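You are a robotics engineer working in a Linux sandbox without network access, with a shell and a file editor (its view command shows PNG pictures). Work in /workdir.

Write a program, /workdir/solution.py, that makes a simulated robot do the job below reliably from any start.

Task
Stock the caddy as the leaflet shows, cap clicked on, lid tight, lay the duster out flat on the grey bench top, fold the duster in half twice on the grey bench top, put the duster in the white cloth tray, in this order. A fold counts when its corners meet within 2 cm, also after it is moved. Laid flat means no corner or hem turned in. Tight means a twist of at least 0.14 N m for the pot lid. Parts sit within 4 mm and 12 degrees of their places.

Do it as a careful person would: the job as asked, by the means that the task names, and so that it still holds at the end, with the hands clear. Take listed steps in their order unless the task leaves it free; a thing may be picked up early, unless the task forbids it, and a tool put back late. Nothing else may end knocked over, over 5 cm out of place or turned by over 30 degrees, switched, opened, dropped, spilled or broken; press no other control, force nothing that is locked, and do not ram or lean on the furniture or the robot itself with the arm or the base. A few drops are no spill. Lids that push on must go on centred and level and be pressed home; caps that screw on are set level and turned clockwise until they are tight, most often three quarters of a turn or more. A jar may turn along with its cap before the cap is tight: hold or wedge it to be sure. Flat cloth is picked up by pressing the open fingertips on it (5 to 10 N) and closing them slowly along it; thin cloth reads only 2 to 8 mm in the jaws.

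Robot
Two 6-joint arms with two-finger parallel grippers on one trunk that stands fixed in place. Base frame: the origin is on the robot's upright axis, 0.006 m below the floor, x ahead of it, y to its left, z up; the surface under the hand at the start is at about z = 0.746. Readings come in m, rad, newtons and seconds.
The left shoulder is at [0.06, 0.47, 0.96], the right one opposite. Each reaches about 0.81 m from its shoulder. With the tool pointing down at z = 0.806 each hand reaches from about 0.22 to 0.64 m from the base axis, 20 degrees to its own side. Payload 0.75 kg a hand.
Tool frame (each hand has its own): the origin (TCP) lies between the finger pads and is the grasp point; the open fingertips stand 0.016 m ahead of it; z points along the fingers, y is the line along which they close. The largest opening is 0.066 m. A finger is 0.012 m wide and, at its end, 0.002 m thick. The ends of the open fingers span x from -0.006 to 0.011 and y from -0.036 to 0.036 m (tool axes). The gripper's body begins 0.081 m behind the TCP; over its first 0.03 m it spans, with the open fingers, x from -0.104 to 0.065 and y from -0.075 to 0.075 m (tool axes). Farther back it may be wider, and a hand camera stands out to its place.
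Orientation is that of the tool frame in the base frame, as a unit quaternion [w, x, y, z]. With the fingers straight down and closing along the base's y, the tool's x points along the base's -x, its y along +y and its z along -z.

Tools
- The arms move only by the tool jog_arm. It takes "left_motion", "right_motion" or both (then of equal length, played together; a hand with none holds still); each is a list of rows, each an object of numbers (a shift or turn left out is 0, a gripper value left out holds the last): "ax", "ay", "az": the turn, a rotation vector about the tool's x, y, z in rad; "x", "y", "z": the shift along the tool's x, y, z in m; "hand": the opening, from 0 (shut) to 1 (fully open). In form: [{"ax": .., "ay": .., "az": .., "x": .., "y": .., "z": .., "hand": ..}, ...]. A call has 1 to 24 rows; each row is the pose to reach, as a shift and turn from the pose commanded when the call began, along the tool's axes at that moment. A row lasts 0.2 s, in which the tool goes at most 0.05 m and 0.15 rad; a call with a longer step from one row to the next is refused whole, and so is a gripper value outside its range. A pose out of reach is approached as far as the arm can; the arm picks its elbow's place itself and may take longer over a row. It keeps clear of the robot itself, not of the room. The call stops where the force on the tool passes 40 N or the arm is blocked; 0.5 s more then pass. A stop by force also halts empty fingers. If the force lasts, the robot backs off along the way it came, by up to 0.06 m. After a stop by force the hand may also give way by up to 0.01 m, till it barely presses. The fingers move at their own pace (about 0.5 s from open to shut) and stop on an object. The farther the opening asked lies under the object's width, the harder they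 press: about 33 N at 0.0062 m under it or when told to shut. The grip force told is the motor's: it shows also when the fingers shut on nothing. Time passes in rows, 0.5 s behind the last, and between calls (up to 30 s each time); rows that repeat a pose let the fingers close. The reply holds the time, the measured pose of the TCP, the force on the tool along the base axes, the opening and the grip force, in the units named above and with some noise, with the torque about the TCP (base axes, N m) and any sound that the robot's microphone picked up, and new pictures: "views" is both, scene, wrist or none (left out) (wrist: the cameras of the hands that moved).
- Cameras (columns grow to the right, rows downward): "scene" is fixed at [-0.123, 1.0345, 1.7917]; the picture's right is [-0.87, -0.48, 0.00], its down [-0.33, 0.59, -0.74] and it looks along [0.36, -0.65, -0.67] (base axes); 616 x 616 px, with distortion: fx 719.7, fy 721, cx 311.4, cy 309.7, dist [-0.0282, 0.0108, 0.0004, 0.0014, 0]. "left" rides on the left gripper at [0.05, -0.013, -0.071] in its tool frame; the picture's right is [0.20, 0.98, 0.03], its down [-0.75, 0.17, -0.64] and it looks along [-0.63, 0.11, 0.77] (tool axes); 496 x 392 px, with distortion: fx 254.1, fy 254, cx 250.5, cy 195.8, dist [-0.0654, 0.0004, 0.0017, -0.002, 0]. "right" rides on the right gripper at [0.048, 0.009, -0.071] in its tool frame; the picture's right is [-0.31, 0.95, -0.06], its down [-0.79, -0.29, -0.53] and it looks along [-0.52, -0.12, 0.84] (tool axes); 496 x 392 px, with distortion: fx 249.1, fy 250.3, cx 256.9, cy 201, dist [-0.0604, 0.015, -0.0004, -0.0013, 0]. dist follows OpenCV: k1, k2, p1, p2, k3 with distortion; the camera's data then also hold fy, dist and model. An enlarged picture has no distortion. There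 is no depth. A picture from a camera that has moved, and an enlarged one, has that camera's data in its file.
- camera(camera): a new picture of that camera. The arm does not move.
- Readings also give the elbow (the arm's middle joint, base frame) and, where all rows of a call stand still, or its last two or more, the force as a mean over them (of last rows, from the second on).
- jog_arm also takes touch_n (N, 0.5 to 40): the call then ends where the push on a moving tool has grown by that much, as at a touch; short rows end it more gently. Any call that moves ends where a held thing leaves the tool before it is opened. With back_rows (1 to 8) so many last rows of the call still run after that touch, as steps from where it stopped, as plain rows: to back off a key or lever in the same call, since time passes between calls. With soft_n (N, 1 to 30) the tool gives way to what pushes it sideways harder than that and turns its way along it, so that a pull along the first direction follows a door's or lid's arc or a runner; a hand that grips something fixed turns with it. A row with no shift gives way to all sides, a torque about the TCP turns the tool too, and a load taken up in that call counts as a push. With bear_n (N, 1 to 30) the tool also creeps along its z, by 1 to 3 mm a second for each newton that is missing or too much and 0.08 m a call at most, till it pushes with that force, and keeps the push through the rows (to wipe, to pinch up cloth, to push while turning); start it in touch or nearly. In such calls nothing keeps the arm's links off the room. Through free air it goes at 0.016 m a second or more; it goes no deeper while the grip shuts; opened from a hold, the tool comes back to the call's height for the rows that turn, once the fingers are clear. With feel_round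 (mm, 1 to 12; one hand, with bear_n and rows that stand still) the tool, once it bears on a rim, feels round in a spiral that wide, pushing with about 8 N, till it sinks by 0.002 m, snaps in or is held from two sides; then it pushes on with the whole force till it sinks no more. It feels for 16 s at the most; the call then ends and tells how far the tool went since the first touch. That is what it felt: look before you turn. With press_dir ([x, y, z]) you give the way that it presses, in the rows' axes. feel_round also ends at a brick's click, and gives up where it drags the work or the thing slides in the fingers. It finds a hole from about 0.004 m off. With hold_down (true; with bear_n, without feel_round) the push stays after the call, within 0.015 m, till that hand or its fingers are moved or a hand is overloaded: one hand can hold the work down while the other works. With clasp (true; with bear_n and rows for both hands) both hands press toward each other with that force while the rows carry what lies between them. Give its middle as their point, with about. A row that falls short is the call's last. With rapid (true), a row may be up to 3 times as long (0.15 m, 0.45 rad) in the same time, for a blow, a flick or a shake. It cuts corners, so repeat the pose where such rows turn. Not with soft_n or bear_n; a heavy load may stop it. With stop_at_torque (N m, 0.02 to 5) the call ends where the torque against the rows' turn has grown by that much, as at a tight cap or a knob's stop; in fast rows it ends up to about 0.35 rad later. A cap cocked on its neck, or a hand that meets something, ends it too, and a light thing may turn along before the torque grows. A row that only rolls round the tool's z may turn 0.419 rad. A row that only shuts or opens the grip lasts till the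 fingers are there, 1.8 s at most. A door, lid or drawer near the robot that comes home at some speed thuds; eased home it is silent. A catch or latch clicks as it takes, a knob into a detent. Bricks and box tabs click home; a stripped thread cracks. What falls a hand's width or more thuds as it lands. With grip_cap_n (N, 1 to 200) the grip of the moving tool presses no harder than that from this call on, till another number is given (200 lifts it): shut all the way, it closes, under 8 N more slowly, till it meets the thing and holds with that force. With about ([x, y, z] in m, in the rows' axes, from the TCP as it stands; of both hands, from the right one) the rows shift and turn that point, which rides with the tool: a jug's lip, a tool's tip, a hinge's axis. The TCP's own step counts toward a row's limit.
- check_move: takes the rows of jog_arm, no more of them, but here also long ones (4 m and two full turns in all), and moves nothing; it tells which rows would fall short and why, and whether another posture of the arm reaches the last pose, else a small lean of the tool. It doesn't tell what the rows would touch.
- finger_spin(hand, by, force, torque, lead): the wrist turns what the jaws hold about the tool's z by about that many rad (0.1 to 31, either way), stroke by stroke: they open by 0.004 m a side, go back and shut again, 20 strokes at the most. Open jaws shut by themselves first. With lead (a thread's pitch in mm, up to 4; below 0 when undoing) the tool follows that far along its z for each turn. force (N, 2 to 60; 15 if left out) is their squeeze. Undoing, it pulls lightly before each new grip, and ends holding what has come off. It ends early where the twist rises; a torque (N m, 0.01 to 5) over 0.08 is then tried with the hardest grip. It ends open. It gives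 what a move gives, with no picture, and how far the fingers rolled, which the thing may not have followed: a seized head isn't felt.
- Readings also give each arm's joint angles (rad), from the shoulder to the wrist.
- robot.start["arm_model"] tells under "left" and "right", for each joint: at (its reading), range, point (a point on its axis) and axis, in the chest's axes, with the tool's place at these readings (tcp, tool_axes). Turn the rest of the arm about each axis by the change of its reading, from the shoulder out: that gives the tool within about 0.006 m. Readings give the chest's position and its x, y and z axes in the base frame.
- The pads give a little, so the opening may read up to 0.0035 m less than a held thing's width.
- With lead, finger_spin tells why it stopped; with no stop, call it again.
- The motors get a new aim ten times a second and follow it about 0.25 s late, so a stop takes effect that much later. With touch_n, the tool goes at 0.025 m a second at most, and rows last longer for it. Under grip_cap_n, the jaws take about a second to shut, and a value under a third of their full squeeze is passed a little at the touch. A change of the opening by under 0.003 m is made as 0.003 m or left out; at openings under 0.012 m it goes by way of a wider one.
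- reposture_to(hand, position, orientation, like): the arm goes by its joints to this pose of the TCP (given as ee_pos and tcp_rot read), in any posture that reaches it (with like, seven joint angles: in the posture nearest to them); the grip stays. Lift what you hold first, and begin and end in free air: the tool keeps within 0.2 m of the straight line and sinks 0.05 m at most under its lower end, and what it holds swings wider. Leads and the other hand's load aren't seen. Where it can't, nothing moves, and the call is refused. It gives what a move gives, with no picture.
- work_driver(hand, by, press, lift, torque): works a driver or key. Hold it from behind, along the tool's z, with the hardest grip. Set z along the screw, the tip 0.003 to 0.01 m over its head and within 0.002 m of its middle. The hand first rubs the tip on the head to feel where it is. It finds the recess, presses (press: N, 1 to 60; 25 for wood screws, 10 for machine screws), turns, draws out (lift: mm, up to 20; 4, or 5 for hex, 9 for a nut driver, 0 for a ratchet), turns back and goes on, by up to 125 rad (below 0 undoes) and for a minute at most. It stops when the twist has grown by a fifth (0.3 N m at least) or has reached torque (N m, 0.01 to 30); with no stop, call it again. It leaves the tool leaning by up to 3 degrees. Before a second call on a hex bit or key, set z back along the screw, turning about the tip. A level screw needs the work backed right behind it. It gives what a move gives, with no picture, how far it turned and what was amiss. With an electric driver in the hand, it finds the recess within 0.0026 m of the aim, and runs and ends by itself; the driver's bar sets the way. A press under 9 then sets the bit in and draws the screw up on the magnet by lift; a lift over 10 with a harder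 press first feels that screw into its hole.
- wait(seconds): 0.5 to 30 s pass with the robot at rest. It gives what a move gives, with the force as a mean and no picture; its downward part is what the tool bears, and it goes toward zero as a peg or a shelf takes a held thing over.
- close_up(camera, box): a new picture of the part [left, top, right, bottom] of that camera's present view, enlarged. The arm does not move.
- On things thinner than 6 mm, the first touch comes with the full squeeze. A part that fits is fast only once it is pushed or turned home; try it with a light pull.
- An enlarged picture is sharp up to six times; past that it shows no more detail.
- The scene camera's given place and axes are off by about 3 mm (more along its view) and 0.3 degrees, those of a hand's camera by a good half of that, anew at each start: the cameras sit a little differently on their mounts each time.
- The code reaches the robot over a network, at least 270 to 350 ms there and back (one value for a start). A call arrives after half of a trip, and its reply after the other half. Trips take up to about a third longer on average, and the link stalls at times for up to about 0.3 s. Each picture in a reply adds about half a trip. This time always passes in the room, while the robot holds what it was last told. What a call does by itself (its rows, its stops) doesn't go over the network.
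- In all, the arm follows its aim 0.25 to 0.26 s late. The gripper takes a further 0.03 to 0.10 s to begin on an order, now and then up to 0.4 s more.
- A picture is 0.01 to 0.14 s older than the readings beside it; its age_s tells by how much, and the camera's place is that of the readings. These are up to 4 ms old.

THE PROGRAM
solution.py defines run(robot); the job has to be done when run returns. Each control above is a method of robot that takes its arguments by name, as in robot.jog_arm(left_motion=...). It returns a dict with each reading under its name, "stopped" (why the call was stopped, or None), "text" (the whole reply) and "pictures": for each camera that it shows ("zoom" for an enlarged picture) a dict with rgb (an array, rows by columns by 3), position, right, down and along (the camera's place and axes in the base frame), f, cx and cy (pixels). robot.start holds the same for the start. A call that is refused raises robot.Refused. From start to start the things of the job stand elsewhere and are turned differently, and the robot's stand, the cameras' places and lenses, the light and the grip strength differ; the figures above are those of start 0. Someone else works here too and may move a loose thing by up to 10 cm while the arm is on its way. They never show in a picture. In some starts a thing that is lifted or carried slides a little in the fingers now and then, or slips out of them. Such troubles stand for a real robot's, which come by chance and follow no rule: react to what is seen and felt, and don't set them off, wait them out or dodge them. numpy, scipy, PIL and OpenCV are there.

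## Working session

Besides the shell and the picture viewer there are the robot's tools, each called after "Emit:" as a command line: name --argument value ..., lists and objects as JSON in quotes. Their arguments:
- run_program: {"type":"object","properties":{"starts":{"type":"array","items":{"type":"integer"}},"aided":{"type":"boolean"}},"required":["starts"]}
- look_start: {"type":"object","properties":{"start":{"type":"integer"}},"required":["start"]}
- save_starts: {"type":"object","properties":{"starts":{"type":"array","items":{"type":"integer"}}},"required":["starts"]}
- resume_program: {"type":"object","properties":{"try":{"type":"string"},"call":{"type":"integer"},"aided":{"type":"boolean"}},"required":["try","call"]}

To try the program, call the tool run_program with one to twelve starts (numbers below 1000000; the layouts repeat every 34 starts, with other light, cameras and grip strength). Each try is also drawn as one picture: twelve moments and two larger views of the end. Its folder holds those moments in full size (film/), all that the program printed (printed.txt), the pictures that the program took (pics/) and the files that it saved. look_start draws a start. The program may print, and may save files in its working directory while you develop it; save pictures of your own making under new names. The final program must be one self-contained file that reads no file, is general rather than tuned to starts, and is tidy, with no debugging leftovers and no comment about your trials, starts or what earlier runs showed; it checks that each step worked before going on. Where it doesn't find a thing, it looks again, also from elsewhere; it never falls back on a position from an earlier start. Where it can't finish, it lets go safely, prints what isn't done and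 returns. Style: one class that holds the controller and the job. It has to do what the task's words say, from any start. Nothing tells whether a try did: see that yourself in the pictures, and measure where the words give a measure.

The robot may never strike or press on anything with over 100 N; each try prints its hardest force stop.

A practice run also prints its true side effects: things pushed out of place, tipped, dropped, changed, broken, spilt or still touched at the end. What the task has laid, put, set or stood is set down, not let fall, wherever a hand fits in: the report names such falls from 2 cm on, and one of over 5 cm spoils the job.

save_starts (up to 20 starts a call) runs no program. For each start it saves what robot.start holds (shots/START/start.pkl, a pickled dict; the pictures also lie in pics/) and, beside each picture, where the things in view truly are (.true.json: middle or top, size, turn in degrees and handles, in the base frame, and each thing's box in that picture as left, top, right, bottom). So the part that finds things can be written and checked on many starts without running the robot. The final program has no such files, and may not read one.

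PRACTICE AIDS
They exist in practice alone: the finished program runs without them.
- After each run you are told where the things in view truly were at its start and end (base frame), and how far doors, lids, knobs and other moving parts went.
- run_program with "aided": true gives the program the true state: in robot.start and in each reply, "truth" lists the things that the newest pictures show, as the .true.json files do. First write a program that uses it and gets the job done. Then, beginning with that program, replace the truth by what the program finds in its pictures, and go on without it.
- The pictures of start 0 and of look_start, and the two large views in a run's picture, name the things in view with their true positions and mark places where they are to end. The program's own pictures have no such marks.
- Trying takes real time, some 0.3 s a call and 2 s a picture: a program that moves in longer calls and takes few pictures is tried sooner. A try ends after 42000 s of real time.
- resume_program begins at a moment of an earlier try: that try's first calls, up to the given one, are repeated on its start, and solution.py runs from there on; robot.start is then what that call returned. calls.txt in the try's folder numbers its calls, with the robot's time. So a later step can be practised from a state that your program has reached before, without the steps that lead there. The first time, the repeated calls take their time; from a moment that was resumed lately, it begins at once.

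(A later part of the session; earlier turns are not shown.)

```bash
cd /workdir; export PYTHONPATH=$PYTHONPATH:.; grep -v "near\|aim\|span\| hem \|^ " runs/150_start137/notes.txt | cut -c1-200 | head -40; python tmp/show.py 4 330 runs/150_start137/fit*cloth.jpg
```

```text
[535 963.7] cloth area 1.005 sides [355. 276. 359. 276.] dent 25 | (1.0, 13) [[268, 201, 1], [316, -128, 1], [553, -149, 2], [539, 205, 3]] 
[535 963.7] MARK seen real 2 cpu 0
[535 963.7] UNTUCK right -1 0.0258 0.05 0.0105 60
[545 982.6]    ruck right 0.112 0.0028 0.0063 [[293, 202, 1], [330, -123, 1], [547, -151, 2], [536, 202, 3]]
[550 990.0]    covered right [0.01 0.   0.   0.   0.   0.   0.   0.   0.  ]
[559 1008.9]    ruck right 0.1055 0.0061 0.006 [[295, 205, 2], [326, -121, 1], [541, -154, 2], [539, 200, 3]]
[564 1016.5]    covered right [0. 0. 0. 0. 0. 0. 0. 0. 0.]
[573 1035.7]    ruck right 0.1015 0.0058 0.0065 [[296, 206, 2], [319, -120, 1], [538, -155, 2], [539, 199, 3]]
[578 1043.3]    covered right [1.   1.   1.   0.98 0.43 0.   0.   0.   0.  ]
[588 1065.5]    ruck right 0.105 0.0063 0.0073 [[296, 206, 2], [324, -119, 1], [538, -155, 2], [539, 199, 3]]
[593 1073.2]    covered right [1. 1. 1. 1. 1. 1. 1. 1. 1.]
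[601 1088.4]    SNAP right [[276, 205, 1], [315, -107, 1], [535, -157, 2], [545, 199, 3]] 0.0502 28 [ 2.   1.4 -4. ] [[31, -10, 18]]
[603 1091.6]    SNAP right [[276, 205, 1], [304, -107, 1], [537, -157, 2], [545, 199, 3]] 0.0502 41 [ 4.1  1.8 -3.3] [[5, -14, 12]]
[606 1096.2]    SNAP right [[276, 205, 1], [307, -111, 1], [537, -157, 2], [545, 199, 3]] 0.0502 25 [ 0.5 -1.  -3.2] [[2, -18, 6]]
[608 1100.7]    SNAP right [[276, 205, 1], [303, -125, 1], [538, -156, 2], [545, 199, 3]] 0.0502 72 [ 3.2  2.3 -3.3] [[-52, -7, 17]]
[613 1108.7] search_caddy [0.66] True [0.59 0.32 0.74]
[614 1108.7] search_caddy [0.11] False [0.52 0.33 0.78]
[615 1108.7] search_caddy [0.6] True [0.59 0.32 0.74]
[616 1108.7] search_caddy [0.13] False [0.58 0.31 0.76]
[620 1116.0] cloth area 0.991 sides [348. 273. 359. 276.] dent 22 | (0.98, 14) [[276, 205, 1], [304, -125, 1], [538, -156, 2], [545, 199, 3]] 
[620 1116.0] MARK seen real 297 cpu 3
[620 1116.0] grips -1 [0.54 0.2 ] [0.28 0.21] [3, 0] False
[620 1116.0] grips 1 [ 0.54 -0.15] [0.54 0.2 ] [5, 3] True
[627 1128.2] pinch right 0.04 4.5 0.0022 [ 7.   4.6 -0.8] [ 2.09 -2.93  2.81] [ 499.19 -110.32] lean 0.14
[627 1128.2] pinch left 0.04 4.5 0.0023 [-0.7  1.  -2.2] [-1.35 -1.43  3.56] [502.52 153.94] lean 0.0
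[628 1128.2]    SNAP pinched [[283, 207, 1], [310, -124, 1], [504, -120, 0], [506, 162, 1]] [0.0023, 0.0022] [3, 2]
[633 1137.3]    SNAP hanging [[341, 204, 126], [358, -131, 151], [345, -118, 359], [347, 168, 355]] [0.0022, 0.0022] [364, 363]
[633 1137.3] LAY 0.272 True
[636 1141.9]    SNAP flung [[257, 205, 1], [293, -125, 1], [421, -117, 88], [423, 165, 86]] [0.0022, 0.0022] [96, 93]
[639 1149.6]    SNAP flung [[233, 206, -17], [243, -122, -5], [390, -116, 113], [391, 166, 110]] [0.0022, 0.0022] [119, 118]
[642 1156.8]    SNAP flung [[243, 207, 1], [268, -127, 1], [378, -116, 129], [380, 167, 125]] [0.0022, 0.0022] [133, 133]
[645 1164.5]    SNAP down [[275, 204, 1], [306, -132, 1], [504, -120, 1], [509, 177, 1]] [0.0022, 0.0022] [3, 3]
[650 1172.4] cloth area 0.997 sides [355. 272. 357. 277.] dent 21 | (0.98, 14) [[275, 205, 1], [306, -132, 1], [543, -147, 3], [539, 203, 3]] 
[650 1172.4] MARK seen real 441 cpu 4
[650 1172.4] UNTUCK right -1 0.0214 0.0 0.0105 63
[660 1190.6]    ruck right 0.0725 0.0062 0.0069 [[298, 205, 3], [312, -135, 1], [545, -147, 3], [535, 204, 3]]
[665 1198.4]    covered right [1. 1. 1. 1. 1. 1. 1. 1. 1.]
[673 1214.2]    SNAP right [[279, 203, 1], [328, -128, 1], [547, -148, 3], [544, 200, 3]] 0.0499 37 [-2.8 -1.3  2.5] [[17, -29, 0]]
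[675 1217.4]    SNAP right [[279, 203, 1], [301, -135, 3], [547, -148, 3], [544, 200, 3]] 0.0499 47 [ 4.1  0.4 -1.8] [[9, -32, -8]]
[678 1221.9]    SNAP right [[279, 203, 1], [293, -143, 12], [547, -149, 2], [544, 200, 3]] 0.0019 59 [-0.2  2.1  6.1] [[16, -14, -19]]
```

View /workdir/tmp/o.png

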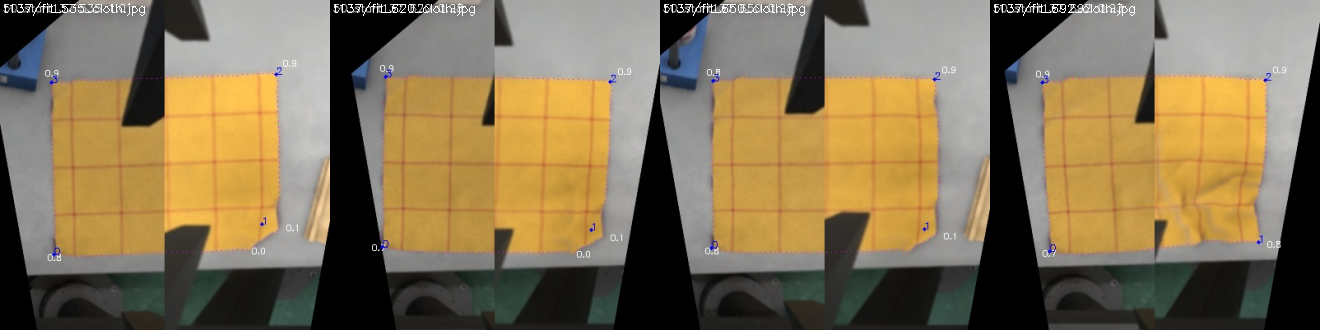

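```bash
cd /workdir && export PYTHONPATH=$PYTHONPATH:. && cat > tmp/e.py <<'EOF'
from dev.ed import *
put('70_cloth.py','untuck','''
    def untuck(self, rim):
        """Free a corner that the swings have left tucked under; tells whether there was one in reach.

        While the other hand holds the duster down, a finger runs along under its side and lifts it off the
        tucked tip; then the jaws draw the corner out.
        """
        dent, side, hand = max((length(rim - self.corners_of(rim, side)[hand][:3, 3]).min(), side, hand) for hand in HANDS
                               for side in (-1, 1) if side == self.loose_side() or self.hangs > 5)
        other, corner, deep = OTHER[hand], self.corners_of(rim, side)[hand], min(0.7 * dent + 0.021, 0.048)
        stops = np.c_[[(deep + 0.04, deep, 0.004, 0.05), (deep - 0.006, deep, 0.002, 0.05), (deep - 0.006, deep, 0.003, 0.0),
                       (deep - 0.028, deep - 0.022, 0.003, 0.0)], ENTRY[:4, 4:]] * [-side, 1, 1, 1, -side, 1, 1]
        room = min(self.side_room(hand, self.corners_of(rim, end)[hand], stop)[0]
                   for end, way in ((-1, ENTRY[:-1]), (side, stops)) for stop in way)
        pins = [{other: path[0]} for inward in (0.11, 0.14)
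                for _, path in self.stances(other, carry(corner, [-side * 0.11, SENSE[hand] * inward, 0]), ANY_WAY)
                if self.hand_gap(self.postures({other: path[0], **self.side_path({hand: corner}, stops[:1])[0]})) > 0.03]
        self.note('UNTUCK', hand, side, dent, room, len(pins))  #D
        if not (0.017 < dent < 0.05 and room > 0.004 and pins):
            return False
        self.pulls += 1
        near, stances, aims = self.ruck_sides(rim)
        entered = self.enter_ruck(hand, stances.pop(hand), aims[hand] @ near[hand])
        self.stroke(stances, OPENING - np.linspace(0.022, 0, 5), 3.0, {other: -near[other][:3, 0]})
        if entered:
            finger = carry(inverse(aims[hand] @ corner) @ self.tips(hand), -SENSE[hand] * self.width(hand) / 2 * EY)
            corners = {hand: aims[hand] @ corner @ pose(np.eye(3), (finger[1] - SENSE[hand] * ENTRY[-2, 1]) * EY)}
            self.sweep([self.raised({other: self.tips(other)}, 0.06)], touching=False)
            self.hover_over(self.raised(pins[0], 0.06), 0.02, True)
            self.touch_down(pins[0], 0.02)
            self.press(pins[:1] * 4, 0.02, 9.0)
            self.sweep(self.side_path(corners, stops[:2]), 0.005)
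            self.peek(hand, self.in_tool(hand), finger)  #D
            self.side_stroke(corners, np.linspace(stops[1], stops[2], 8))
            self.peek(hand, self.in_tool(hand))  #D
            self.sweep(self.side_path(corners, stops[3:]), 0.005)
            self.peek(hand, self.in_tool(hand))  #D
            self.sweep([self.raised(pins[0], 0.02)])
            self.leave_sides(corners, stops[3])
        self.sweep([self.raised({each: self.tips(each) for each in HANDS}, 0.05)], touching=False)
        return True
''')
sub('30_control.py','''        self.untucks = 0
''','')
EOF
python tmp/e.py; cat > tmp/z2.py <<'EOF'
STATE='/workdir/runs/140_start154/state_667_seen.pkl'
def experiment(j):
    rim=j.see_duster()
    j.hangs=6
    for kind in 'us':
        try:
            if kind=='u': j.untuck(rim)
            else:
              for hand in HANDS:
                corner=j.corners_of(rim,1)[hand];other=OTHER[hand];out=corner[:3,:3]@unit([1,-SENSE[hand],0]);p=rim[length(rim-corner[:3,3]).argmin()]-.016*out
                pair=j.pair_up({hand:j.stances(hand,p,out,[pose(np.eye(3),.05*out)]),other:j.stances(other,carry(corner,[-.12,SENSE[hand]*.16,0]),ANY_WAY,[np.eye(4)])})
                if not pair: j.note('no pair');continue
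                st=j.take_aim(pair[1],rim);pin={other:st[other]}
                j.touch_down(st,.012);j.press([pin]*3,.012,12.);j.rub({hand:st[hand]},st[hand],shifted(st[hand],.05*out),.012,2.5);j.sweep([j.raised(pin,.07)],touching=False)
                rim=j.see_duster()
        except RuntimeError as e: j.note('ERR',e);j.recover()
        rim=j.see_duster()
EOF
python build.py tmp/z2.py
```

```text
UNKNOWN in_tool
unused: {'work'} set()
```

Emit:
resume_program --try "140_start154" --call 667 --aided true

```text
start 154: the program ran to its end; ended at 1455 s after 90 calls; force stops 0; side effects: none; picture: runs/151_start154/film.png
truly, at the start (base frame, m): care caddy middle [0.677, 0.264, 0.75], turned -112.0 degrees; spray can middle [0.394, 0.281, 0.786], turned -112.0 degrees; grease pot middle [0.512, 0.337, 0.761], turned -109.0 degrees; oil bottle middle [0.427, 0.118, 0.786], turned -106.0 degrees; wire brush middle [0.401, -0.224, 0.755], turned -82.0 degrees; brass rod middle [0.358, -0.212, 0.751], turned -82.0 degrees; polishing stone middle [0.315, -0.198, 0.741], turned -170.0 degrees; can cap middle [0.623, 0.112, 0.749], turned -90.0 degrees; pot lid middle [0.408, 0.374, 0.742], turned -120.0 degrees; duster middle [0.557, -0.104, 0.753], its own corners [[0.514, -0.011, 0.739], [0.455, -0.128, 0.737], [0.632, -0.146, 0.736], [0.649, -0.021, 0.746]], 29% lying open; grey bench top top [0.625, -0.054, 0.736], turned -97.0 degrees; white cloth tray top [0.636, -0.376, 0.739], turned -92.0 degrees; tool rest middle [0.399, -0.255, 0.741], turned -82.0 degrees
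truly, at the end (base frame, m): care caddy middle [0.701, 0.372, 0.75], turned -106.0 degrees; spray can middle [0.735, 0.428, 0.793], turned 150.0 degrees; grease pot middle [0.704, 0.31, 0.768], turned 83.0 degrees; oil bottle middle [0.72, 0.371, 0.793], turned -144.0 degrees; wire brush middle [0.688, 0.441, 0.798], turned 84.0 degrees; brass rod middle [0.673, 0.386, 0.797], turned 86.0 degrees; polishing stone middle [0.655, 0.325, 0.792], turned 75.0 degrees; can cap middle [0.735, 0.428, 0.837], turned -85.0 degrees; pot lid middle [0.704, 0.31, 0.792], turned -53.0 degrees; duster middle [0.485, 0.037, 0.738], its own corners [[0.393, 0.235, 0.738], [0.34, -0.114, 0.739], [0.568, -0.124, 0.74], [0.612, 0.141, 0.738]], 89% lying open; grey bench top top [0.625, -0.054, 0.736], turned -97.0 degrees; white cloth tray top [0.636, -0.376, 0.739], turned -92.0 degrees; tool rest middle [0.4, -0.255, 0.741], turned -82.0 degrees; cloth tray middle [0.636, -0.376, 0.748], turned -92.0 degrees
```

```bash
cd /workdir; export PYTHONPATH=$PYTHONPATH:.; grep -v "near\|aim\|span\| hem \|^ " runs/151_start154/notes.txt | cut -c1-200 | head -40; python tmp/show.py 3 420 runs/151_start154/fit*cloth.jpg
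```

```text
[670 1277.3] cloth area 0.978 sides [358. 272. 350. 275.] dent 31 | (0.97, 17) [[343, 222, 4], [314, -130, 5], [549, -122, 7], [569, 159, 3]] 
[670 1277.3] UNTUCK left 1 0.0311 0.0142 12
[681 1301.4]    ruck left 0.1095 0.0031 0.0019 [[348, 217, 3], [340, -134, 4], [547, -121, 6], [564, 158, 2]]
[691 1327.4]    ruck left 0.096 0.0044 0.003 [[362, 219, 3], [339, -132, 4], [550, -120, 6], [561, 160, 2]]
[701 1352.8]    ruck left 0.083 0.0058 0.0049 [[384, 218, 3], [339, -131, 4], [551, -119, 6], [558, 161, 3]]
[706 1361.4]    covered left [1. 1. 1. 1. 1. 1. 1. 1. 1.]
[709 1371.0] RESYNC right [ -6.89   1.73  22.74  36.24  10.04 -33.62]
[710 1372.6] RESYNC right [  6.63  20.44  -5.42 -30.87  -3.18  29.25]
[715 1385.6]    SNAP left [[384, 223, 2], [316, -124, 5], [550, -122, 7], [573, 139, 1]] 0.0496 76 [-7.2  3.   3.9] [[3, 15, 13]] [-0.22 -0.02  0.  ]
[717 1388.8]    SNAP left [[384, 223, 2], [316, -124, 5], [550, -122, 7], [581, 139, 1]] 0.0023 84 [ 1.8 -0.1  3.2] [[-3, -5, 16]]
[719 1392.0]    SNAP left [[380, 224, 2], [316, -123, 5], [550, -122, 7], [597, 152, 1]] 0.0023 102 [-8.1  1.3  6. ] [[-3, -10, 11]]
[726 1404.7] cloth area 0.953 sides [355. 270. 345. 267.] dent 22 | (0.94, 15) [[376, 229, 3], [319, -118, 5], [551, -124, 6], [602, 153, 3]] 
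[740 1427.7] cloth area 0.902 sides [358. 270. 330. 248.] dent 20 | (0.89, 20) [[403, 237, 2], [326, -105, 4], [558, -115, 7], [610, 144, 3]] 
[752 1451.2] RESYNC right [ -3.09  52.53 -58.76   0.63  35.79   0.74]
[754 1451.2] cloth area 0.903 sides [359. 252. 328. 263.] dent 20 | (0.89, 21) [[394, 231, 3], [344, -118, 4], [572, -126, 5], [614, 139, 3]] 
[757 1453.8] cloth area 0.903 sides [359. 253. 328. 264.] dent 20 | (0.89, 21) [[394, 231, 3], [344, -118, 4], [572, -126, 5], [614, 139, 3]] 
```

View /workdir/tmp/o.png

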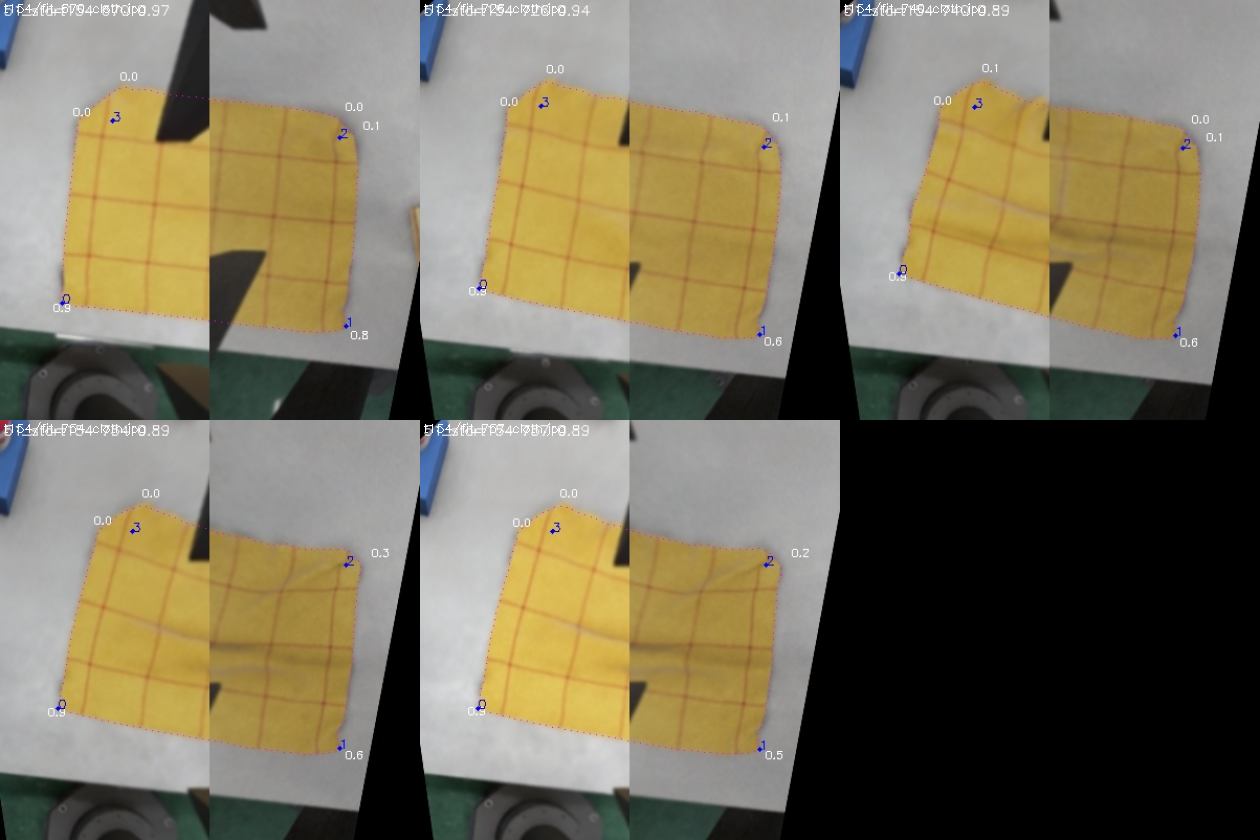

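```bash
cd /workdir && export PYTHONPATH=$PYTHONPATH:. && cat > tmp/z2.py <<'EOF'
STATE='/workdir/runs/147_start137/state_532_seen.pkl'
def experiment(j):
    V['looks']=4
    try: j.achieve(j.fold_duster,3)
    except KeyError: pass
EOF
python build.py tmp/z2.py
```

```text
UNKNOWN in_tool
unused: {'work'} set()
```

Emit:
resume_program --try "147_start137" --call 532 --aided true

```text
start 137: the program ran to its end; ended at 1189 s after 128 calls; force stops 0; side effects: none; picture: runs/152_start137/film.png
truly, at the start (base frame, m): care caddy middle [0.513, 0.212, 0.756], turned -91.0 degrees; spray can middle [0.39, 0.393, 0.792], turned -151.0 degrees; grease pot middle [0.378, 0.129, 0.767], turned 153.0 degrees; oil bottle middle [0.536, 0.396, 0.791], turned 115.0 degrees; wire brush middle [0.392, -0.287, 0.76], turned -106.0 degrees; brass rod middle [0.349, -0.27, 0.759], turned 78.0 degrees; polishing stone middle [0.304, -0.289, 0.755], turned 76.0 degrees; can cap middle [0.353, -0.014, 0.754], turned 99.0 degrees; pot lid middle [0.381, -0.121, 0.747], turned 28.0 degrees; duster middle [0.554, -0.073, 0.759], its own corners [[0.469, -0.009, 0.742], [0.477, -0.124, 0.759], [0.623, -0.083, 0.742], [0.597, 0.039, 0.742]], 29% lying open; white cloth tray top [0.532, -0.421, 0.745], turned -106.0 degrees; tool rest middle [0.35, -0.245, 0.747], turned -104.0 degrees; cloth tray middle [0.532, -0.421, 0.753], turned -106.0 degrees
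truly, at the end (base frame, m): care caddy middle [0.588, 0.318, 0.756], turned -100.0 degrees; spray can middle [0.617, 0.378, 0.799], turned -165.0 degrees; grease pot middle [0.596, 0.257, 0.774], turned -32.0 degrees; oil bottle middle [0.606, 0.32, 0.798], turned 33.0 degrees; wire brush middle [0.567, 0.386, 0.804], turned -20.0 degrees; brass rod middle [0.556, 0.327, 0.803], turned -15.0 degrees; polishing stone middle [0.546, 0.267, 0.798], turned -11.0 degrees; can cap middle [0.617, 0.378, 0.842], turned 132.0 degrees; pot lid middle [0.596, 0.257, 0.798], turned -163.0 degrees; duster middle [0.469, 0.017, 0.743], its own corners [[0.483, 0.205, 0.751], [0.568, -0.133, 0.766], [0.581, -0.134, 0.744], [0.482, 0.204, 0.745]], 51% lying open; grey bench top top [0.595, -0.093, 0.741], turned -88.0 degrees; white cloth tray top [0.532, -0.421, 0.745], turned -106.0 degrees; tool rest middle [0.348, -0.246, 0.747], turned -105.0 degrees; cloth tray middle [0.532, -0.421, 0.753], turned -106.0 degrees
```

```bash
cd /workdir; export PYTHONPATH=$PYTHONPATH:.; grep -v "near\|aim\|span\| hem \|^ \|search_c\|flung" runs/152_start137/notes.txt | cut -c1-200 | head -40
```

```text
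[535 963.7] cloth area 1.005 sides [355. 276. 358. 276.] dent 25 | (1.0, 13) [[268, 201, 1], [316, -128, 1], [553, -149, 2], [539, 205, 3]] 
[535 963.7] MARK seen real 2 cpu 0
[535 963.7] UNTUCK right -1 0.0258 0.0105 41
[545 982.8]    ruck right 0.0625 0.0066 0.003 [[294, 203, 2], [319, -124, 1], [547, -150, 2], [535, 202, 3]]
[553 999.2]    ruck right 0.1395 -0.0007 0.0034 [[294, 203, 2], [319, -123, 1], [544, -153, 2], [536, 202, 3]]
[561 1016.1]    ruck right 0.1395 -0.0005 0.004 [[293, 202, 2], [325, -123, 1], [542, -154, 2], [537, 201, 3]]
[566 1023.8]    covered right [1. 1. 1. 1. 1. 1. 1. 1. 1.]
[574 1042.0]    SNAP right [[275, 203, 1], [305, -119, 1], [537, -157, 2], [544, 199, 3]] 0.0503 60 [ 3.4  1.3 -3.4] [[8, -25, 1]] [0.11 0.02 0.  ]
[576 1045.0]    SNAP right [[275, 203, 1], [299, -137, 3], [537, -157, 2], [544, 199, 3]] 0.0018 69 [-1.1  1.1  6.8] [[15, -17, -10]]
[578 1048.1]    SNAP right [[260, 183, 1], [278, -161, 6], [526, -164, 2], [531, 191, 3]] 0.0017 89 [ 5.6  5.5 -0.7] [[24, -16, -12]]
[592 1068.4] cloth area 0.986 sides [348. 270. 356. 275.] dent 12 | (0.98, 23) [[259, 183, 1], [280, -161, 1], [526, -168, 2], [528, 186, 3]] 
[592 1068.4] MARK seen real 199 cpu 3
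[592 1068.4] grips -1 [0.53 0.18] [0.26 0.18] [5, 0] False
[592 1068.4] grips -1 [0.26 0.18] [ 0.27 -0.16] [16, 18] True
[592 1068.4] grips -1 [0.53 0.18] [0.26 0.18] [5, 0] False
[592 1068.4] grips -1 [0.56 0.18] [0.29 0.18] [4, 0] False
[592 1068.4] grips -1 [0.59 0.15] [0.34 0.21] [2, 0] False
[592 1068.4] grips -1 [0.51 0.21] [0.25 0.15] [6, 2] True
[592 1068.4] grips -1 [0.51 0.22] [0.25 0.14] [6, 2] True
[592 1068.4] SWIVEL 0.3 [0.04 0.  ] 0.11
[609 1095.0] cloth area 0.988 sides [351. 273. 350. 276.] dent 7 | (0.98, 11) [[255, 146, 1], [342, -193, 1], [603, -124, 2], [512, 213, 3]] 
[609 1095.0] MARK seen real 226 cpu 7
[620 1115.8]    ruck left 0.1115 0.0 0.007 [[261, 148, 1], [362, -189, 1], [599, -128, 2], [506, 215, 3]]
[625 1123.3]    covered left [1. 1. 1. 1. 1. 1. 1. 1. 1.]
[627 1126.7]    slid left 0.021 [[253, 141, 3], [362, -189, 1], [599, -128, 2], [506, 215, 3]]
[631 1133.6]    layers left 0.0018
[636 1143.8]    ruck right 0.1395 0.0005 0.0055 [[251, 131, 21], [358, -193, 1], [600, -127, 2], [506, 215, 3]]
[641 1151.5]    covered right [1. 1. 1. 1. 1. 1. 1. 1. 1.]
[643 1155.5]    slid right 0.022 [[251, 131, 21], [345, -186, 1], [597, -129, 2], [508, 215, 3]]
[647 1162.4]    layers right 0.0018
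[647 1162.4] GRIP left 0.0018 0.021 [[20, 1, -18]]
[647 1162.4] GRIP right 0.0018 0.022 [[24, -8, -16]]
[652 1167.8] cloth track left 2.0703 [487.35 206.17] [11.  1.] [[331, 155, 150], [417, -165, 151], [574, -134, 2], [485, 205, 3]]
[652 1167.8] cloth track right 2.1034 [ 577.4  -137.06] [10. -4.] [[331, 155, 150], [417, -165, 151], [574, -134, 2], [485, 205, 3]]
[654 1173.6]    SNAP down [[484, 193, 26], [568, -128, 31], [581, -134, 2], [483, 202, 7]] [0.0014, 0.0018] [10, 9]
[654 1173.6] steeper [[0, 0, 0, 0, 0, 0, 0, 0, 0, 0, 0, 0, 0], [1, 0, 0, 0, 0, 0, 0, 0, 0, 0, 0, 0, 0]]
[660 1187.9] cloth area 0.513 sides [359. 138. 361. 140.] dent 5 | (0.51, 25) [[483, 203, 10], [567, -135, 25], [580, -136, 3], [482, 202, 4]] ('GAP', [6, 25, 348, 351, 352, 348])
[660 1187.9] MARK seen real 406 cpu 8
```

```bash
cd /workdir && export PYTHONPATH=$PYTHONPATH:. && python build.py && cp solution.py final_153.py && rm -rf src_bak_153 && cp -r src src_bak_153 && grep -n "note(\|V\[\|V\.get\|#D\|truth\|open(\|imwrite\|snap(\|peek(" solution.py; python -c "
import ast;ast.parse(open('solution.py').read())"; wc -l solution.py; awk 'length>140' solution.py | wc -l
```

```text
UNKNOWN in_tool
unused: {'work'} set()
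3246 solution.py
7
```

Emit:
run_program --starts '[212,213,214,215,216,217,218,219,220,221,222,223]'

```text
start 212: the program ran to its end; ended at 1570 s after 842 calls; force stops 0; side effects: none; picture: runs/153_start212/film.png
truly, at the start (base frame, m): care caddy middle [0.517, 0.193, 0.747], turned -72.0 degrees; spray can middle [0.324, 0.336, 0.783], turned -8.0 degrees; grease pot middle [0.409, 0.359, 0.758], turned 59.0 degrees; oil bottle middle [0.268, 0.078, 0.782], turned -63.0 degrees; wire brush middle [0.419, -0.485, 0.745], turned -71.0 degrees; brass rod middle [0.375, -0.501, 0.75], turned 57.0 degrees; polishing stone middle [0.329, -0.501, 0.75], turned -23.0 degrees; can cap middle [0.345, 0.191, 0.746], turned 75.0 degrees; pot lid middle [0.383, 0.075, 0.739], turned 154.0 degrees; duster middle [0.491, -0.137, 0.749], its own corners [[0.401, -0.098, 0.733], [0.403, -0.209, 0.733], [0.578, -0.126, 0.733], [0.491, -0.015, 0.733]], 33% lying open; grey bench top top [0.577, -0.117, 0.732], turned -83.0 degrees; white cloth tray top [0.644, -0.476, 0.736], turned -98.0 degrees; tool rest middle [0.369, -0.523, 0.738], turned -123.0 degrees; cloth tray middle [0.644, -0.476, 0.745], turned -98.0 degrees
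truly, at the end (base frame, m): care caddy middle [0.556, 0.203, 0.747], turned -86.0 degrees; spray can middle [0.57, 0.269, 0.79], turned -27.0 degrees; grease pot middle [0.577, 0.145, 0.765], turned -158.0 degrees; oil bottle middle [0.573, 0.208, 0.789], turned -89.0 degrees; wire brush middle [0.522, 0.263, 0.795], turned 49.0 degrees; brass rod middle [0.525, 0.206, 0.794], turned -71.0 degrees; polishing stone middle [0.529, 0.142, 0.789], turned -88.0 degrees; can cap middle [0.57, 0.269, 0.833], turned 75.0 degrees; pot lid middle [0.577, 0.145, 0.789], turned -97.0 degrees; duster middle [0.631, -0.493, 0.741], its own corners [[0.57, -0.402, 0.742], [0.572, -0.412, 0.739], [0.571, -0.413, 0.737], [0.573, -0.404, 0.754]], 26% lying open; grey bench top top [0.577, -0.117, 0.732], turned -83.0 degrees; white cloth tray top [0.644, -0.476, 0.736], turned -98.0 degrees; cloth tray middle [0.644, -0.476, 0.745], turned -98.0 degrees; tool rest middle [0.37, -0.523, 0.738], turned -123.0 degrees

start 213: the simulator could not run this start; take another

start 214: the program ran to its end; ended at 1309 s after 681 calls; force stops 0; side effects: none; picture: runs/153_start214/film.png
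truly, at the start (base frame, m): care caddy middle [0.536, 0.245, 0.753], turned -79.0 degrees; spray can middle [0.428, 0.235, 0.788], turned -88.0 degrees; grease pot middle [0.364, 0.055, 0.764], turned -120.0 degrees; oil bottle middle [0.434, -0.025, 0.788], turned 90.0 degrees; wire brush middle [0.397, -0.353, 0.753], turned 116.0 degrees; brass rod middle [0.357, -0.346, 0.756], turned 106.0 degrees; polishing stone middle [0.308, -0.366, 0.744], turned 38.0 degrees; can cap middle [0.314, 0.115, 0.751], turned -160.0 degrees; pot lid middle [0.415, 0.313, 0.744], turned 8.0 degrees; duster middle [0.498, -0.13, 0.757], its own corners [[0.427, -0.069, 0.739], [0.423, -0.193, 0.745], [0.57, -0.126, 0.739], [0.545, -0.009, 0.739]], 28% lying open; grey bench top top [0.57, -0.095, 0.738], turned -85.0 degrees; white cloth tray top [0.627, -0.348, 0.742], turned -72.0 degrees; tool rest middle [0.375, -0.306, 0.744], turned -64.0 degrees; cloth tray middle [0.627, -0.348, 0.75], turned -72.0 degrees
truly, at the end (base frame, m): care caddy middle [0.567, 0.248, 0.753], turned -95.0 degrees; spray can middle [0.59, 0.311, 0.795], turned -98.0 degrees; grease pot middle [0.579, 0.188, 0.771], turned 86.0 degrees; oil bottle middle [0.586, 0.252, 0.795], turned -167.0 degrees; wire brush middle [0.541, 0.316, 0.801], turned 119.0 degrees; brass rod middle [0.536, 0.256, 0.8], turned -21.0 degrees; polishing stone middle [0.531, 0.191, 0.795], turned -95.0 degrees; can cap middle [0.59, 0.311, 0.839], turned -147.0 degrees; pot lid middle [0.579, 0.188, 0.795], turned 105.0 degrees; duster middle [0.626, -0.362, 0.746], its own corners [[0.535, -0.302, 0.747], [0.538, -0.3, 0.744], [0.534, -0.306, 0.743], [0.536, -0.311, 0.751]], 26% lying open; grey bench top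 top [0.57, -0.095, 0.738], turned -85.0 degrees; white cloth tray top [0.627, -0.348, 0.742], turned -72.0 degrees

start 215: the program ran to its end; ended at 1064 s after 613 calls; force stops 0; side effects: none; picture: runs/153_start215/film.png
truly, at the start (base frame, m): care caddy middle [0.56, 0.292, 0.758], turned -86.0 degrees; spray can middle [0.35, 0.332, 0.794], turned -1.0 degrees; grease pot middle [0.4, 0.181, 0.769], turned -61.0 degrees; oil bottle middle [0.41, 0.07, 0.793], turned 102.0 degrees; wire brush middle [0.35, -0.285, 0.762], turned 117.0 degrees; brass rod middle [0.291, -0.304, 0.761], turned 100.0 degrees; polishing stone middle [0.239, -0.301, 0.749], turned 7.0 degrees; can cap middle [0.433, 0.276, 0.757], turned 25.0 degrees; pot lid middle [0.555, 0.141, 0.75], turned 148.0 degrees; duster middle [0.428, -0.028, 0.763], its own corners [[0.34, 0.032, 0.744], [0.33, -0.066, 0.75], [0.518, -0.013, 0.744], [0.427, 0.072, 0.778]], 30% lying open; grey bench top top [0.553, -0.052, 0.743], turned -96.0 degrees; white cloth tray top [0.491, -0.425, 0.747], turned -117.0 degrees; tool rest middle [0.32, -0.263, 0.749], turned -57.0 degrees; cloth tray middle [0.491, -0.425, 0.756], turned -117.0 degrees
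truly, at the end (base frame, m): care caddy middle [0.552, 0.292, 0.758], turned -81.0 degrees; spray can middle [0.432, 0.551, 0.761], turned 137.0 degrees; grease pot middle [0.4, 0.181, 0.769], turned -61.0 degrees; oil bottle middle [0.41, 0.07, 0.793], turned 102.0 degrees; wire brush middle [0.35, -0.285, 0.762], turned 117.0 degrees; brass rod middle [0.291, -0.304, 0.761], turned 100.0 degrees; polishing stone middle [0.239, -0.301, 0.749], turned 7.0 degrees; can cap middle [0.433, 0.276, 0.757], turned 25.0 degrees; pot lid middle [0.555, 0.141, 0.75], turned 148.0 degrees; duster middle [0.428, -0.028, 0.763], its own corners [[0.34, 0.032, 0.744], [0.33, -0.066, 0.75], [0.518, -0.013, 0.744], [0.427, 0.072, 0.778]], 30% lying open; grey bench top top [0.553, -0.052, 0.743], turned -96.0 degrees; white cloth tray top [0.491, -0.425, 0.747], turned -117.0 degrees; tool rest middle [0.32, -0.263, 0.749], turned -57.0 degrees; cloth tray middle [0.491, -0.425, 0.756], turned -117.0 degrees
Stopped: the can is not where it was. Not done: put the can in its place; put the oil in its place; put the pot in its place; put the cap in its place; put the lid in its place; tighten the lid; put the brush in its place; put the rod in its place; put the stone in its place; make room for the duster; lay out and fold the duster; put the duster in the tray; put the caddy back.

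start 216: the program ran to its end; ended at 1484 s after 774 calls; force stops 0; side effects: none; picture: runs/153_start216/film.png
truly, at the start (base frame, m): care caddy middle [0.499, 0.303, 0.764], turned 55.0 degrees; spray can middle [0.323, 0.358, 0.799], turned 67.0 degrees; grease pot middle [0.311, 0.212, 0.775], turned -149.0 degrees; oil bottle middle [0.294, 0.286, 0.799], turned 75.0 degrees; wire brush middle [0.341, -0.337, 0.768], turned -56.0 degrees; brass rod middle [0.371, -0.328, 0.767], turned 121.0 degrees; polishing stone middle [0.278, -0.336, 0.764], turned 32.0 degrees; can cap middle [0.337, 0.155, 0.762], turned -18.0 degrees; pot lid middle [0.283, -0.064, 0.755], turned 3.0 degrees; duster middle [0.477, -0.029, 0.767], its own corners [[0.377, 0.009, 0.754], [0.415, -0.102, 0.749], [0.537, 0.01, 0.749], [0.463, 0.074, 0.749]], 27% lying open; grey bench top top [0.583, -0.016, 0.749], turned -89.0 degrees; white cloth tray top [0.547, -0.368, 0.753], turned -109.0 degrees; tool rest middle [0.35, -0.306, 0.755], turned -58.0 degrees; cloth tray middle [0.547, -0.368, 0.761], turned -109.0 degrees
truly, at the end (base frame, m): care caddy middle [0.491, 0.294, 0.764], turned 51.0 degrees; spray can middle [0.437, 0.256, 0.806], turned 40.0 degrees; grease pot middle [0.516, 0.351, 0.782], turned 115.0 degrees; oil bottle middle [0.475, 0.302, 0.806], turned 153.0 degrees; wire brush middle [0.475, 0.226, 0.811], turned -39.0 degrees; brass rod middle [0.511, 0.271, 0.811], turned 63.0 degrees; polishing stone middle [0.549, 0.321, 0.806], turned -129.0 degrees; can cap middle [0.437, 0.256, 0.85], turned -18.0 degrees; pot lid middle [0.516, 0.351, 0.805], turned -147.0 degrees; duster middle [0.543, -0.381, 0.757],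 its own corners [[0.521, -0.275, 0.758], [0.519, -0.277, 0.754], [0.516, -0.278, 0.753], [0.516, -0.284, 0.764]], 26% lying open; grey bench top top [0.583, -0.016, 0.749], turned -89.0 degrees; white cloth tray top [0.547, -0.368, 0.753], turned -109.0 degrees; tool rest middle [0.359, -0.305, 0.755], turned -57.0 degrees; cloth tray middle [0.547, -0.368, 0.761], turned -109.0 degrees

start 217: the program ran to its end; ended at 1346 s after 696 calls; force stops 0; side effects: none; picture: runs/153_start217/film.png
truly, at the start (base frame, m): care caddy middle [0.551, 0.35, 0.756], turned 61.0 degrees; spray can middle [0.476, 0.218, 0.792], turned -122.0 degrees; grease pot middle [0.386, 0.15, 0.767], turned -18.0 degrees; oil bottle middle [0.383, 0.405, 0.791], turned 91.0 degrees; wire brush middle [0.359, -0.245, 0.761], turned -82.0 degrees; brass rod middle [0.317, -0.271, 0.759], turned -68.0 degrees; polishing stone middle [0.272, -0.269, 0.759], turned -66.0 degrees; can cap middle [0.342, 0.239, 0.755], turned -101.0 degrees; pot lid middle [0.398, 0.273, 0.747], turned -120.0 degrees; duster middle [0.513, -0.03, 0.761], its own corners [[0.444, 0.041, 0.742], [0.422, -0.066, 0.742], [0.574, -0.034, 0.742], [0.577, 0.074, 0.742]], 26% lying open; white cloth tray top [0.537, -0.273, 0.745], turned -77.0 degrees; tool rest middle [0.329, -0.279, 0.747], turned -82.0 degrees; cloth tray middle [0.537, -0.273, 0.754], turned -77.0 degrees; leaflet middle [0.771, 0.327, 0.874], turned -89.0 degrees
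truly, at the end (base frame, m): care caddy middle [0.534, 0.35, 0.756], turned 75.0 degrees; spray can middle [0.501, 0.292, 0.799], turned -102.0 degrees; grease pot middle [0.532, 0.411, 0.774], turned -89.0 degrees; oil bottle middle [0.516, 0.349, 0.798], turned 166.0 degrees; wire brush middle [0.549, 0.28, 0.804], turned 166.0 degrees; brass rod middle [0.563, 0.336, 0.803], turned -44.0 degrees; polishing stone middle [0.576, 0.396, 0.798], turned -14.0 degrees; can cap middle [0.501, 0.292, 0.842], turned -96.0 degrees; pot lid middle [0.532, 0.411, 0.798], turned 72.0 degrees; duster middle [0.533, -0.282, 0.75], its own corners [[0.452, -0.211, 0.748], [0.455, -0.215, 0.747], [0.451, -0.218, 0.746], [0.45, -0.218, 0.752]], 26% lying open; grey bench top top [0.563, 0.019, 0.741], turned -92.0 degrees; white cloth tray top [0.537, -0.273, 0.745], turned -77.0 degrees; tool rest middle [0.329, -0.279, 0.747], turned -82.0 degrees; cloth tray middle [0.537, -0.273, 0.754], turned -77.0 degrees

start 218: the program ran to its end; ended at 1433 s after 747 calls; force stops 0; side effects: none; picture: runs/153_start218/film.png
truly, at the start (base frame, m): care caddy middle [0.53, 0.322, 0.746], turned -97.0 degrees; spray can middle [0.305, 0.151, 0.782], turned -79.0 degrees; grease pot middle [0.288, -0.022, 0.757], turned 130.0 degrees; oil bottle middle [0.423, 0.102, 0.781], turned -22.0 degrees; wire brush middle [0.338, -0.376, 0.75], turned -35.0 degrees; brass rod middle [0.295, -0.381, 0.749], turned 9.0 degrees; polishing stone middle [0.237, -0.381, 0.737], turned 7.0 degrees; can cap middle [0.56, 0.122, 0.744], turned 124.0 degrees; pot lid middle [0.261, 0.222, 0.737], turned -107.0 degrees; duster middle [0.452, -0.062, 0.751], its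 own corners [[0.359, -0.017, 0.732], [0.386, -0.123, 0.745], [0.515, -0.054, 0.732], [0.496, 0.06, 0.739]], 24% lying open; grey bench top top [0.55, -0.06, 0.731], turned -89.0 degrees; white cloth tray top [0.572, -0.325, 0.735], turned -115.0 degrees; tool rest middle [0.319, -0.362, 0.737], turned -35.0 degrees; cloth tray middle [0.572, -0.325, 0.743], turned -115.0 degrees
truly, at the end (base frame, m): care caddy middle [0.551, 0.324, 0.746], turned -108.0 degrees; spray can middle [0.587, 0.38, 0.789], turned -46.0 degrees; grease pot middle [0.548, 0.262, 0.764], turned -34.0 degrees; oil bottle middle [0.569, 0.322, 0.788], turned -73.0 degrees; wire brush middle [0.539, 0.395, 0.794], turned 27.0 degrees; brass rod middle [0.522, 0.337, 0.793], turned 62.0 degrees; polishing stone middle [0.503, 0.276, 0.788], turned 161.0 degrees; can cap middle [0.587, 0.38, 0.832], turned 150.0 degrees; pot lid middle [0.548, 0.262, 0.788], turned -26.0 degrees; duster middle [0.563, -0.335, 0.739], its own corners [[0.545, -0.228, 0.746], [0.542, -0.232, 0.738], [0.539, -0.23, 0.736], [0.538, -0.237, 0.747]], 26% lying open; grey bench top top [0.55, -0.06, 0.731], turned -89.0 degrees; white cloth tray top [0.572, -0.325, 0.735], turned -115.0 degrees; cloth tray middle [0.572, -0.325, 0.743], turned -115.0 degrees; tool rest middle [0.337, -0.358, 0.737], turned -32.0 degrees

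start 219: the program ran to its end; ended at 1350 s after 690 calls; force stops 0; side effects: none; picture: runs/153_start219/film.png
truly, at the start (base frame, m): care caddy middle [0.593, 0.309, 0.747], turned -103.0 degrees; spray can middle [0.298, -0.051, 0.782], turned -150.0 degrees; grease pot middle [0.524, 0.177, 0.758], turned -113.0 degrees; oil bottle middle [0.501, 0.465, 0.782], turned 157.0 degrees; wire brush middle [0.268, -0.375, 0.751], turned 135.0 degrees; brass rod middle [0.373, -0.358, 0.75], turned 136.0 degrees; polishing stone middle [0.323, -0.368, 0.75], turned 161.0 degrees; can cap middle [0.361, 0.271, 0.745], turned 9.0 degrees; pot lid middle [0.401, 0.161, 0.738], turned -49.0 degrees; duster middle [0.512, -0.078, 0.748], its own corners [[0.44, 0.009, 0.733], [0.408, -0.109, 0.733], [0.568, -0.096, 0.733], [0.573, 0.023, 0.733]], 30% lying open; grey bench top top [0.574, -0.041, 0.732], turned -91.0 degrees; white cloth tray top [0.584, -0.368, 0.736], turned -135.0 degrees; tool rest middle [0.333, -0.363, 0.738], turned -61.0 degrees; cloth tray middle [0.584, -0.368, 0.744], turned -135.0 degrees
truly, at the end (base frame, m): care caddy middle [0.597, 0.319, 0.747], turned -104.0 degrees; spray can middle [0.629, 0.378, 0.789], turned -110.0 degrees; grease pot middle [0.601, 0.257, 0.765], turned 167.0 degrees; oil bottle middle [0.615, 0.32, 0.789], turned -160.0 degrees; wire brush middle [0.58, 0.388, 0.794], turned 167.0 degrees; brass rod middle [0.567, 0.331, 0.794], turned 76.0 degrees; polishing stone middle [0.554, 0.269, 0.789], turned 76.0 degrees; can cap middle [0.629, 0.378, 0.833], turned 16.0 degrees; pot lid middle [0.601, 0.257, 0.788], turned 50.0 degrees; duster middle [0.579, -0.366, 0.74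], its own corners [[0.587, -0.263, 0.737], [0.586, -0.267, 0.744], [0.597, -0.256, 0.743], [0.591, -0.263, 0.74]], 26% lying open; grey bench top top [0.574, -0.041, 0.732], turned -91.0 degrees; white cloth tray top [0.584, -0.368, 0.736], turned -135.0 degrees; tool rest middle [0.334, -0.363, 0.738], turned -61.0 degrees; cloth tray middle [0.584, -0.368, 0.744], turned -135.0 degrees

start 220: the program ran to its end; ended at 1556 s after 826 calls; force stops 0; side effects: none; picture: runs/153_start220/film.png
truly, at the start (base frame, m): care caddy middle [0.611, 0.265, 0.747], turned -85.0 degrees; spray can middle [0.369, 0.165, 0.782], turned -49.0 degrees; grease pot middle [0.324, 0.369, 0.758], turned -95.0 degrees; oil bottle middle [0.648, 0.015, 0.782], turned -157.0 degrees; wire brush middle [0.375, -0.389, 0.751], turned 75.0 degrees; brass rod middle [0.33, -0.384, 0.75], turned 86.0 degrees; polishing stone middle [0.286, -0.372, 0.738], turned 17.0 degrees; can cap middle [0.451, 0.19, 0.745], turned 90.0 degrees; pot lid middle [0.369, -0.041, 0.738], turned 7.0 degrees; duster middle [0.521, -0.077, 0.749], its own corners [[0.454, -0.002, 0.733], [0.435, -0.113, 0.744], [0.572, -0.097, 0.733], [0.566, 0.034, 0.733]], 30% lying open; grey bench top top [0.604, -0.064, 0.732], turned -93.0 degrees; white cloth tray top [0.648, -0.295, 0.736], turned -120.0 degrees; tool rest middle [0.386, -0.355, 0.738], turned -94.0 degrees
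truly, at the end (base frame, m): care caddy middle [0.644, 0.282, 0.747], turned -114.0 degrees; spray can middle [0.687, 0.334, 0.789], turned -46.0 degrees; grease pot middle [0.635, 0.222, 0.765], turned -82.0 degrees; oil bottle middle [0.663, 0.279, 0.789], turned 46.0 degrees; wire brush middle [0.641, 0.354, 0.794], turned 56.0 degrees; brass rod middle [0.618, 0.3, 0.794], turned -17.0 degrees; polishing stone middle [0.591, 0.242, 0.789], turned 67.0 degrees; can cap middle [0.687, 0.334, 0.833], turned 85.0 degrees; pot lid middle [0.635, 0.222, 0.788], turned 71.0 degrees; duster middle [0.645, -0.298, 0.74], its own corners [[0.628, -0.188, 0.74], [0.63, -0.197, 0.738], [0.626, -0.196, 0.737], [0.624, -0.192, 0.746]], 26% lying open; grey bench top top [0.604, -0.064, 0.732], turned -93.0 degrees; white cloth tray top [0.648, -0.295, 0.736], turned -120.0 degrees; tool rest middle [0.386, -0.354, 0.738], turned -95.0 degrees; cloth tray middle [0.648, -0.295, 0.744], turned -120.0 degrees

start 221: the program ran to its end; ended at 1483 s after 782 calls; force stops 0; side effects: none; picture: runs/153_start221/film.png
truly, at the start (base frame, m): care caddy middle [0.447, 0.422, 0.757], turned -176.0 degrees; spray can middle [0.344, 0.3, 0.793], turned -62.0 degrees; grease pot middle [0.417, 0.064, 0.768], turned -90.0 degrees; oil bottle middle [0.582, 0.212, 0.792], turned -16.0 degrees; wire brush middle [0.379, -0.407, 0.755], turned -100.0 degrees; brass rod middle [0.337, -0.397, 0.758], turned -137.0 degrees; polishing stone middle [0.29, -0.384, 0.754], turned -136.0 degrees; can cap middle [0.518, 0.177, 0.755], turned -3.0 degrees; pot lid middle [0.34, -0.014, 0.748], turned 128.0 degrees; duster middle [0.508, -0.099, 0.76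], its own corners [[0.42, -0.053, 0.743], [0.438, -0.171, 0.743], [0.585, -0.078, 0.743], [0.544, 0.025, 0.743]], 28% lying open; grey bench top top [0.559, -0.054, 0.742], turned -87.0 degrees; white cloth tray top [0.609, -0.384, 0.746], turned -95.0 degrees; tool rest middle [0.337, -0.455, 0.748], turned -137.0 degrees; cloth tray middle [0.609, -0.384, 0.754], turned -95.0 degrees
truly, at the end (base frame, m): care caddy middle [0.447, 0.421, 0.757], turned -178.0 degrees; spray can middle [0.513, 0.406, 0.799], turned -40.0 degrees; grease pot middle [0.388, 0.4, 0.775], turned 120.0 degrees; oil bottle middle [0.453, 0.403, 0.799], turned 2.0 degrees; wire brush middle [0.51, 0.455, 0.805], turned 172.0 degrees; brass rod middle [0.452, 0.452, 0.804], turned 93.0 degrees; polishing stone middle [0.389, 0.449, 0.799], turned 92.0 degrees; can cap middle [0.513, 0.406, 0.843], turned -15.0 degrees; pot lid middle [0.388, 0.4, 0.799], turned -98.0 degrees; duster middle [0.602, -0.397, 0.75], its own corners [[0.554, -0.298, 0.755], [0.551, -0.304, 0.748], [0.552, -0.308, 0.747], [0.55, -0.308, 0.754]], 26% lying open; grey bench top top [0.559, -0.054, 0.742], turned -87.0 degrees; white cloth tray top [0.609, -0.384, 0.746], turned -95.0 degrees; tool rest middle [0.337, -0.456, 0.748], turned -137.0 degrees; cloth tray middle [0.609, -0.384, 0.754], turned -95.0 degrees

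start 222: the program ran to its end; ended at 1525 s after 816 calls; force stops 0; side effects: none; picture: runs/153_start222/film.png
truly, at the start (base frame, m): care caddy middle [0.677, 0.264, 0.75], turned -112.0 degrees; spray can middle [0.394, 0.281, 0.786], turned -112.0 degrees; grease pot middle [0.512, 0.337, 0.761], turned -109.0 degrees; oil bottle middle [0.427, 0.118, 0.785], turned -106.0 degrees; wire brush middle [0.401, -0.224, 0.755], turned -82.0 degrees; brass rod middle [0.358, -0.212, 0.75], turned -82.0 degrees; polishing stone middle [0.315, -0.198, 0.741], turned -170.0 degrees; can cap middle [0.623, 0.112, 0.749], turned -90.0 degrees; pot lid middle [0.408, 0.374, 0.741], turned -120.0 degrees; duster middle [0.557, -0.104, 0.753], its own corners [[0.514, -0.011, 0.739], [0.455, -0.128, 0.736], [0.632, -0.146, 0.736], [0.649, -0.021, 0.745]], 29% lying open; grey bench top top [0.625, -0.054, 0.735], turned -97.0 degrees; white cloth tray top [0.636, -0.376, 0.739], turned -92.0 degrees; tool rest middle [0.399, -0.255, 0.741], turned -82.0 degrees
truly, at the end (base frame, m): care caddy middle [0.67, 0.261, 0.75], turned -112.0 degrees; spray can middle [0.712, 0.314, 0.793], turned 137.0 degrees; grease pot middle [0.664, 0.2, 0.768], turned -24.0 degrees; oil bottle middle [0.689, 0.259, 0.792], turned -150.0 degrees; wire brush middle [0.666, 0.332, 0.798], turned 79.0 degrees; brass rod middle [0.643, 0.277, 0.797], turned 79.0 degrees; polishing stone middle [0.621, 0.222, 0.792], turned 68.0 degrees; can cap middle [0.712, 0.314, 0.836], turned -98.0 degrees; pot lid middle [0.664, 0.2, 0.792], turned -157.0 degrees; duster middle [0.633, -0.386, 0.743], its own corners [[0.572, -0.299, 0.748], [0.566, -0.301,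 0.742], [0.568, -0.303, 0.74], [0.572, -0.306, 0.754]], 26% lying open; grey bench top top [0.625, -0.054, 0.735], turned -97.0 degrees; white cloth tray top [0.636, -0.376, 0.739], turned -92.0 degrees; tool rest middle [0.399, -0.254, 0.741], turned -82.0 degrees; cloth tray middle [0.636, -0.376, 0.748], turned -92.0 degrees

start 223: the simulator could not run this start; take another
```

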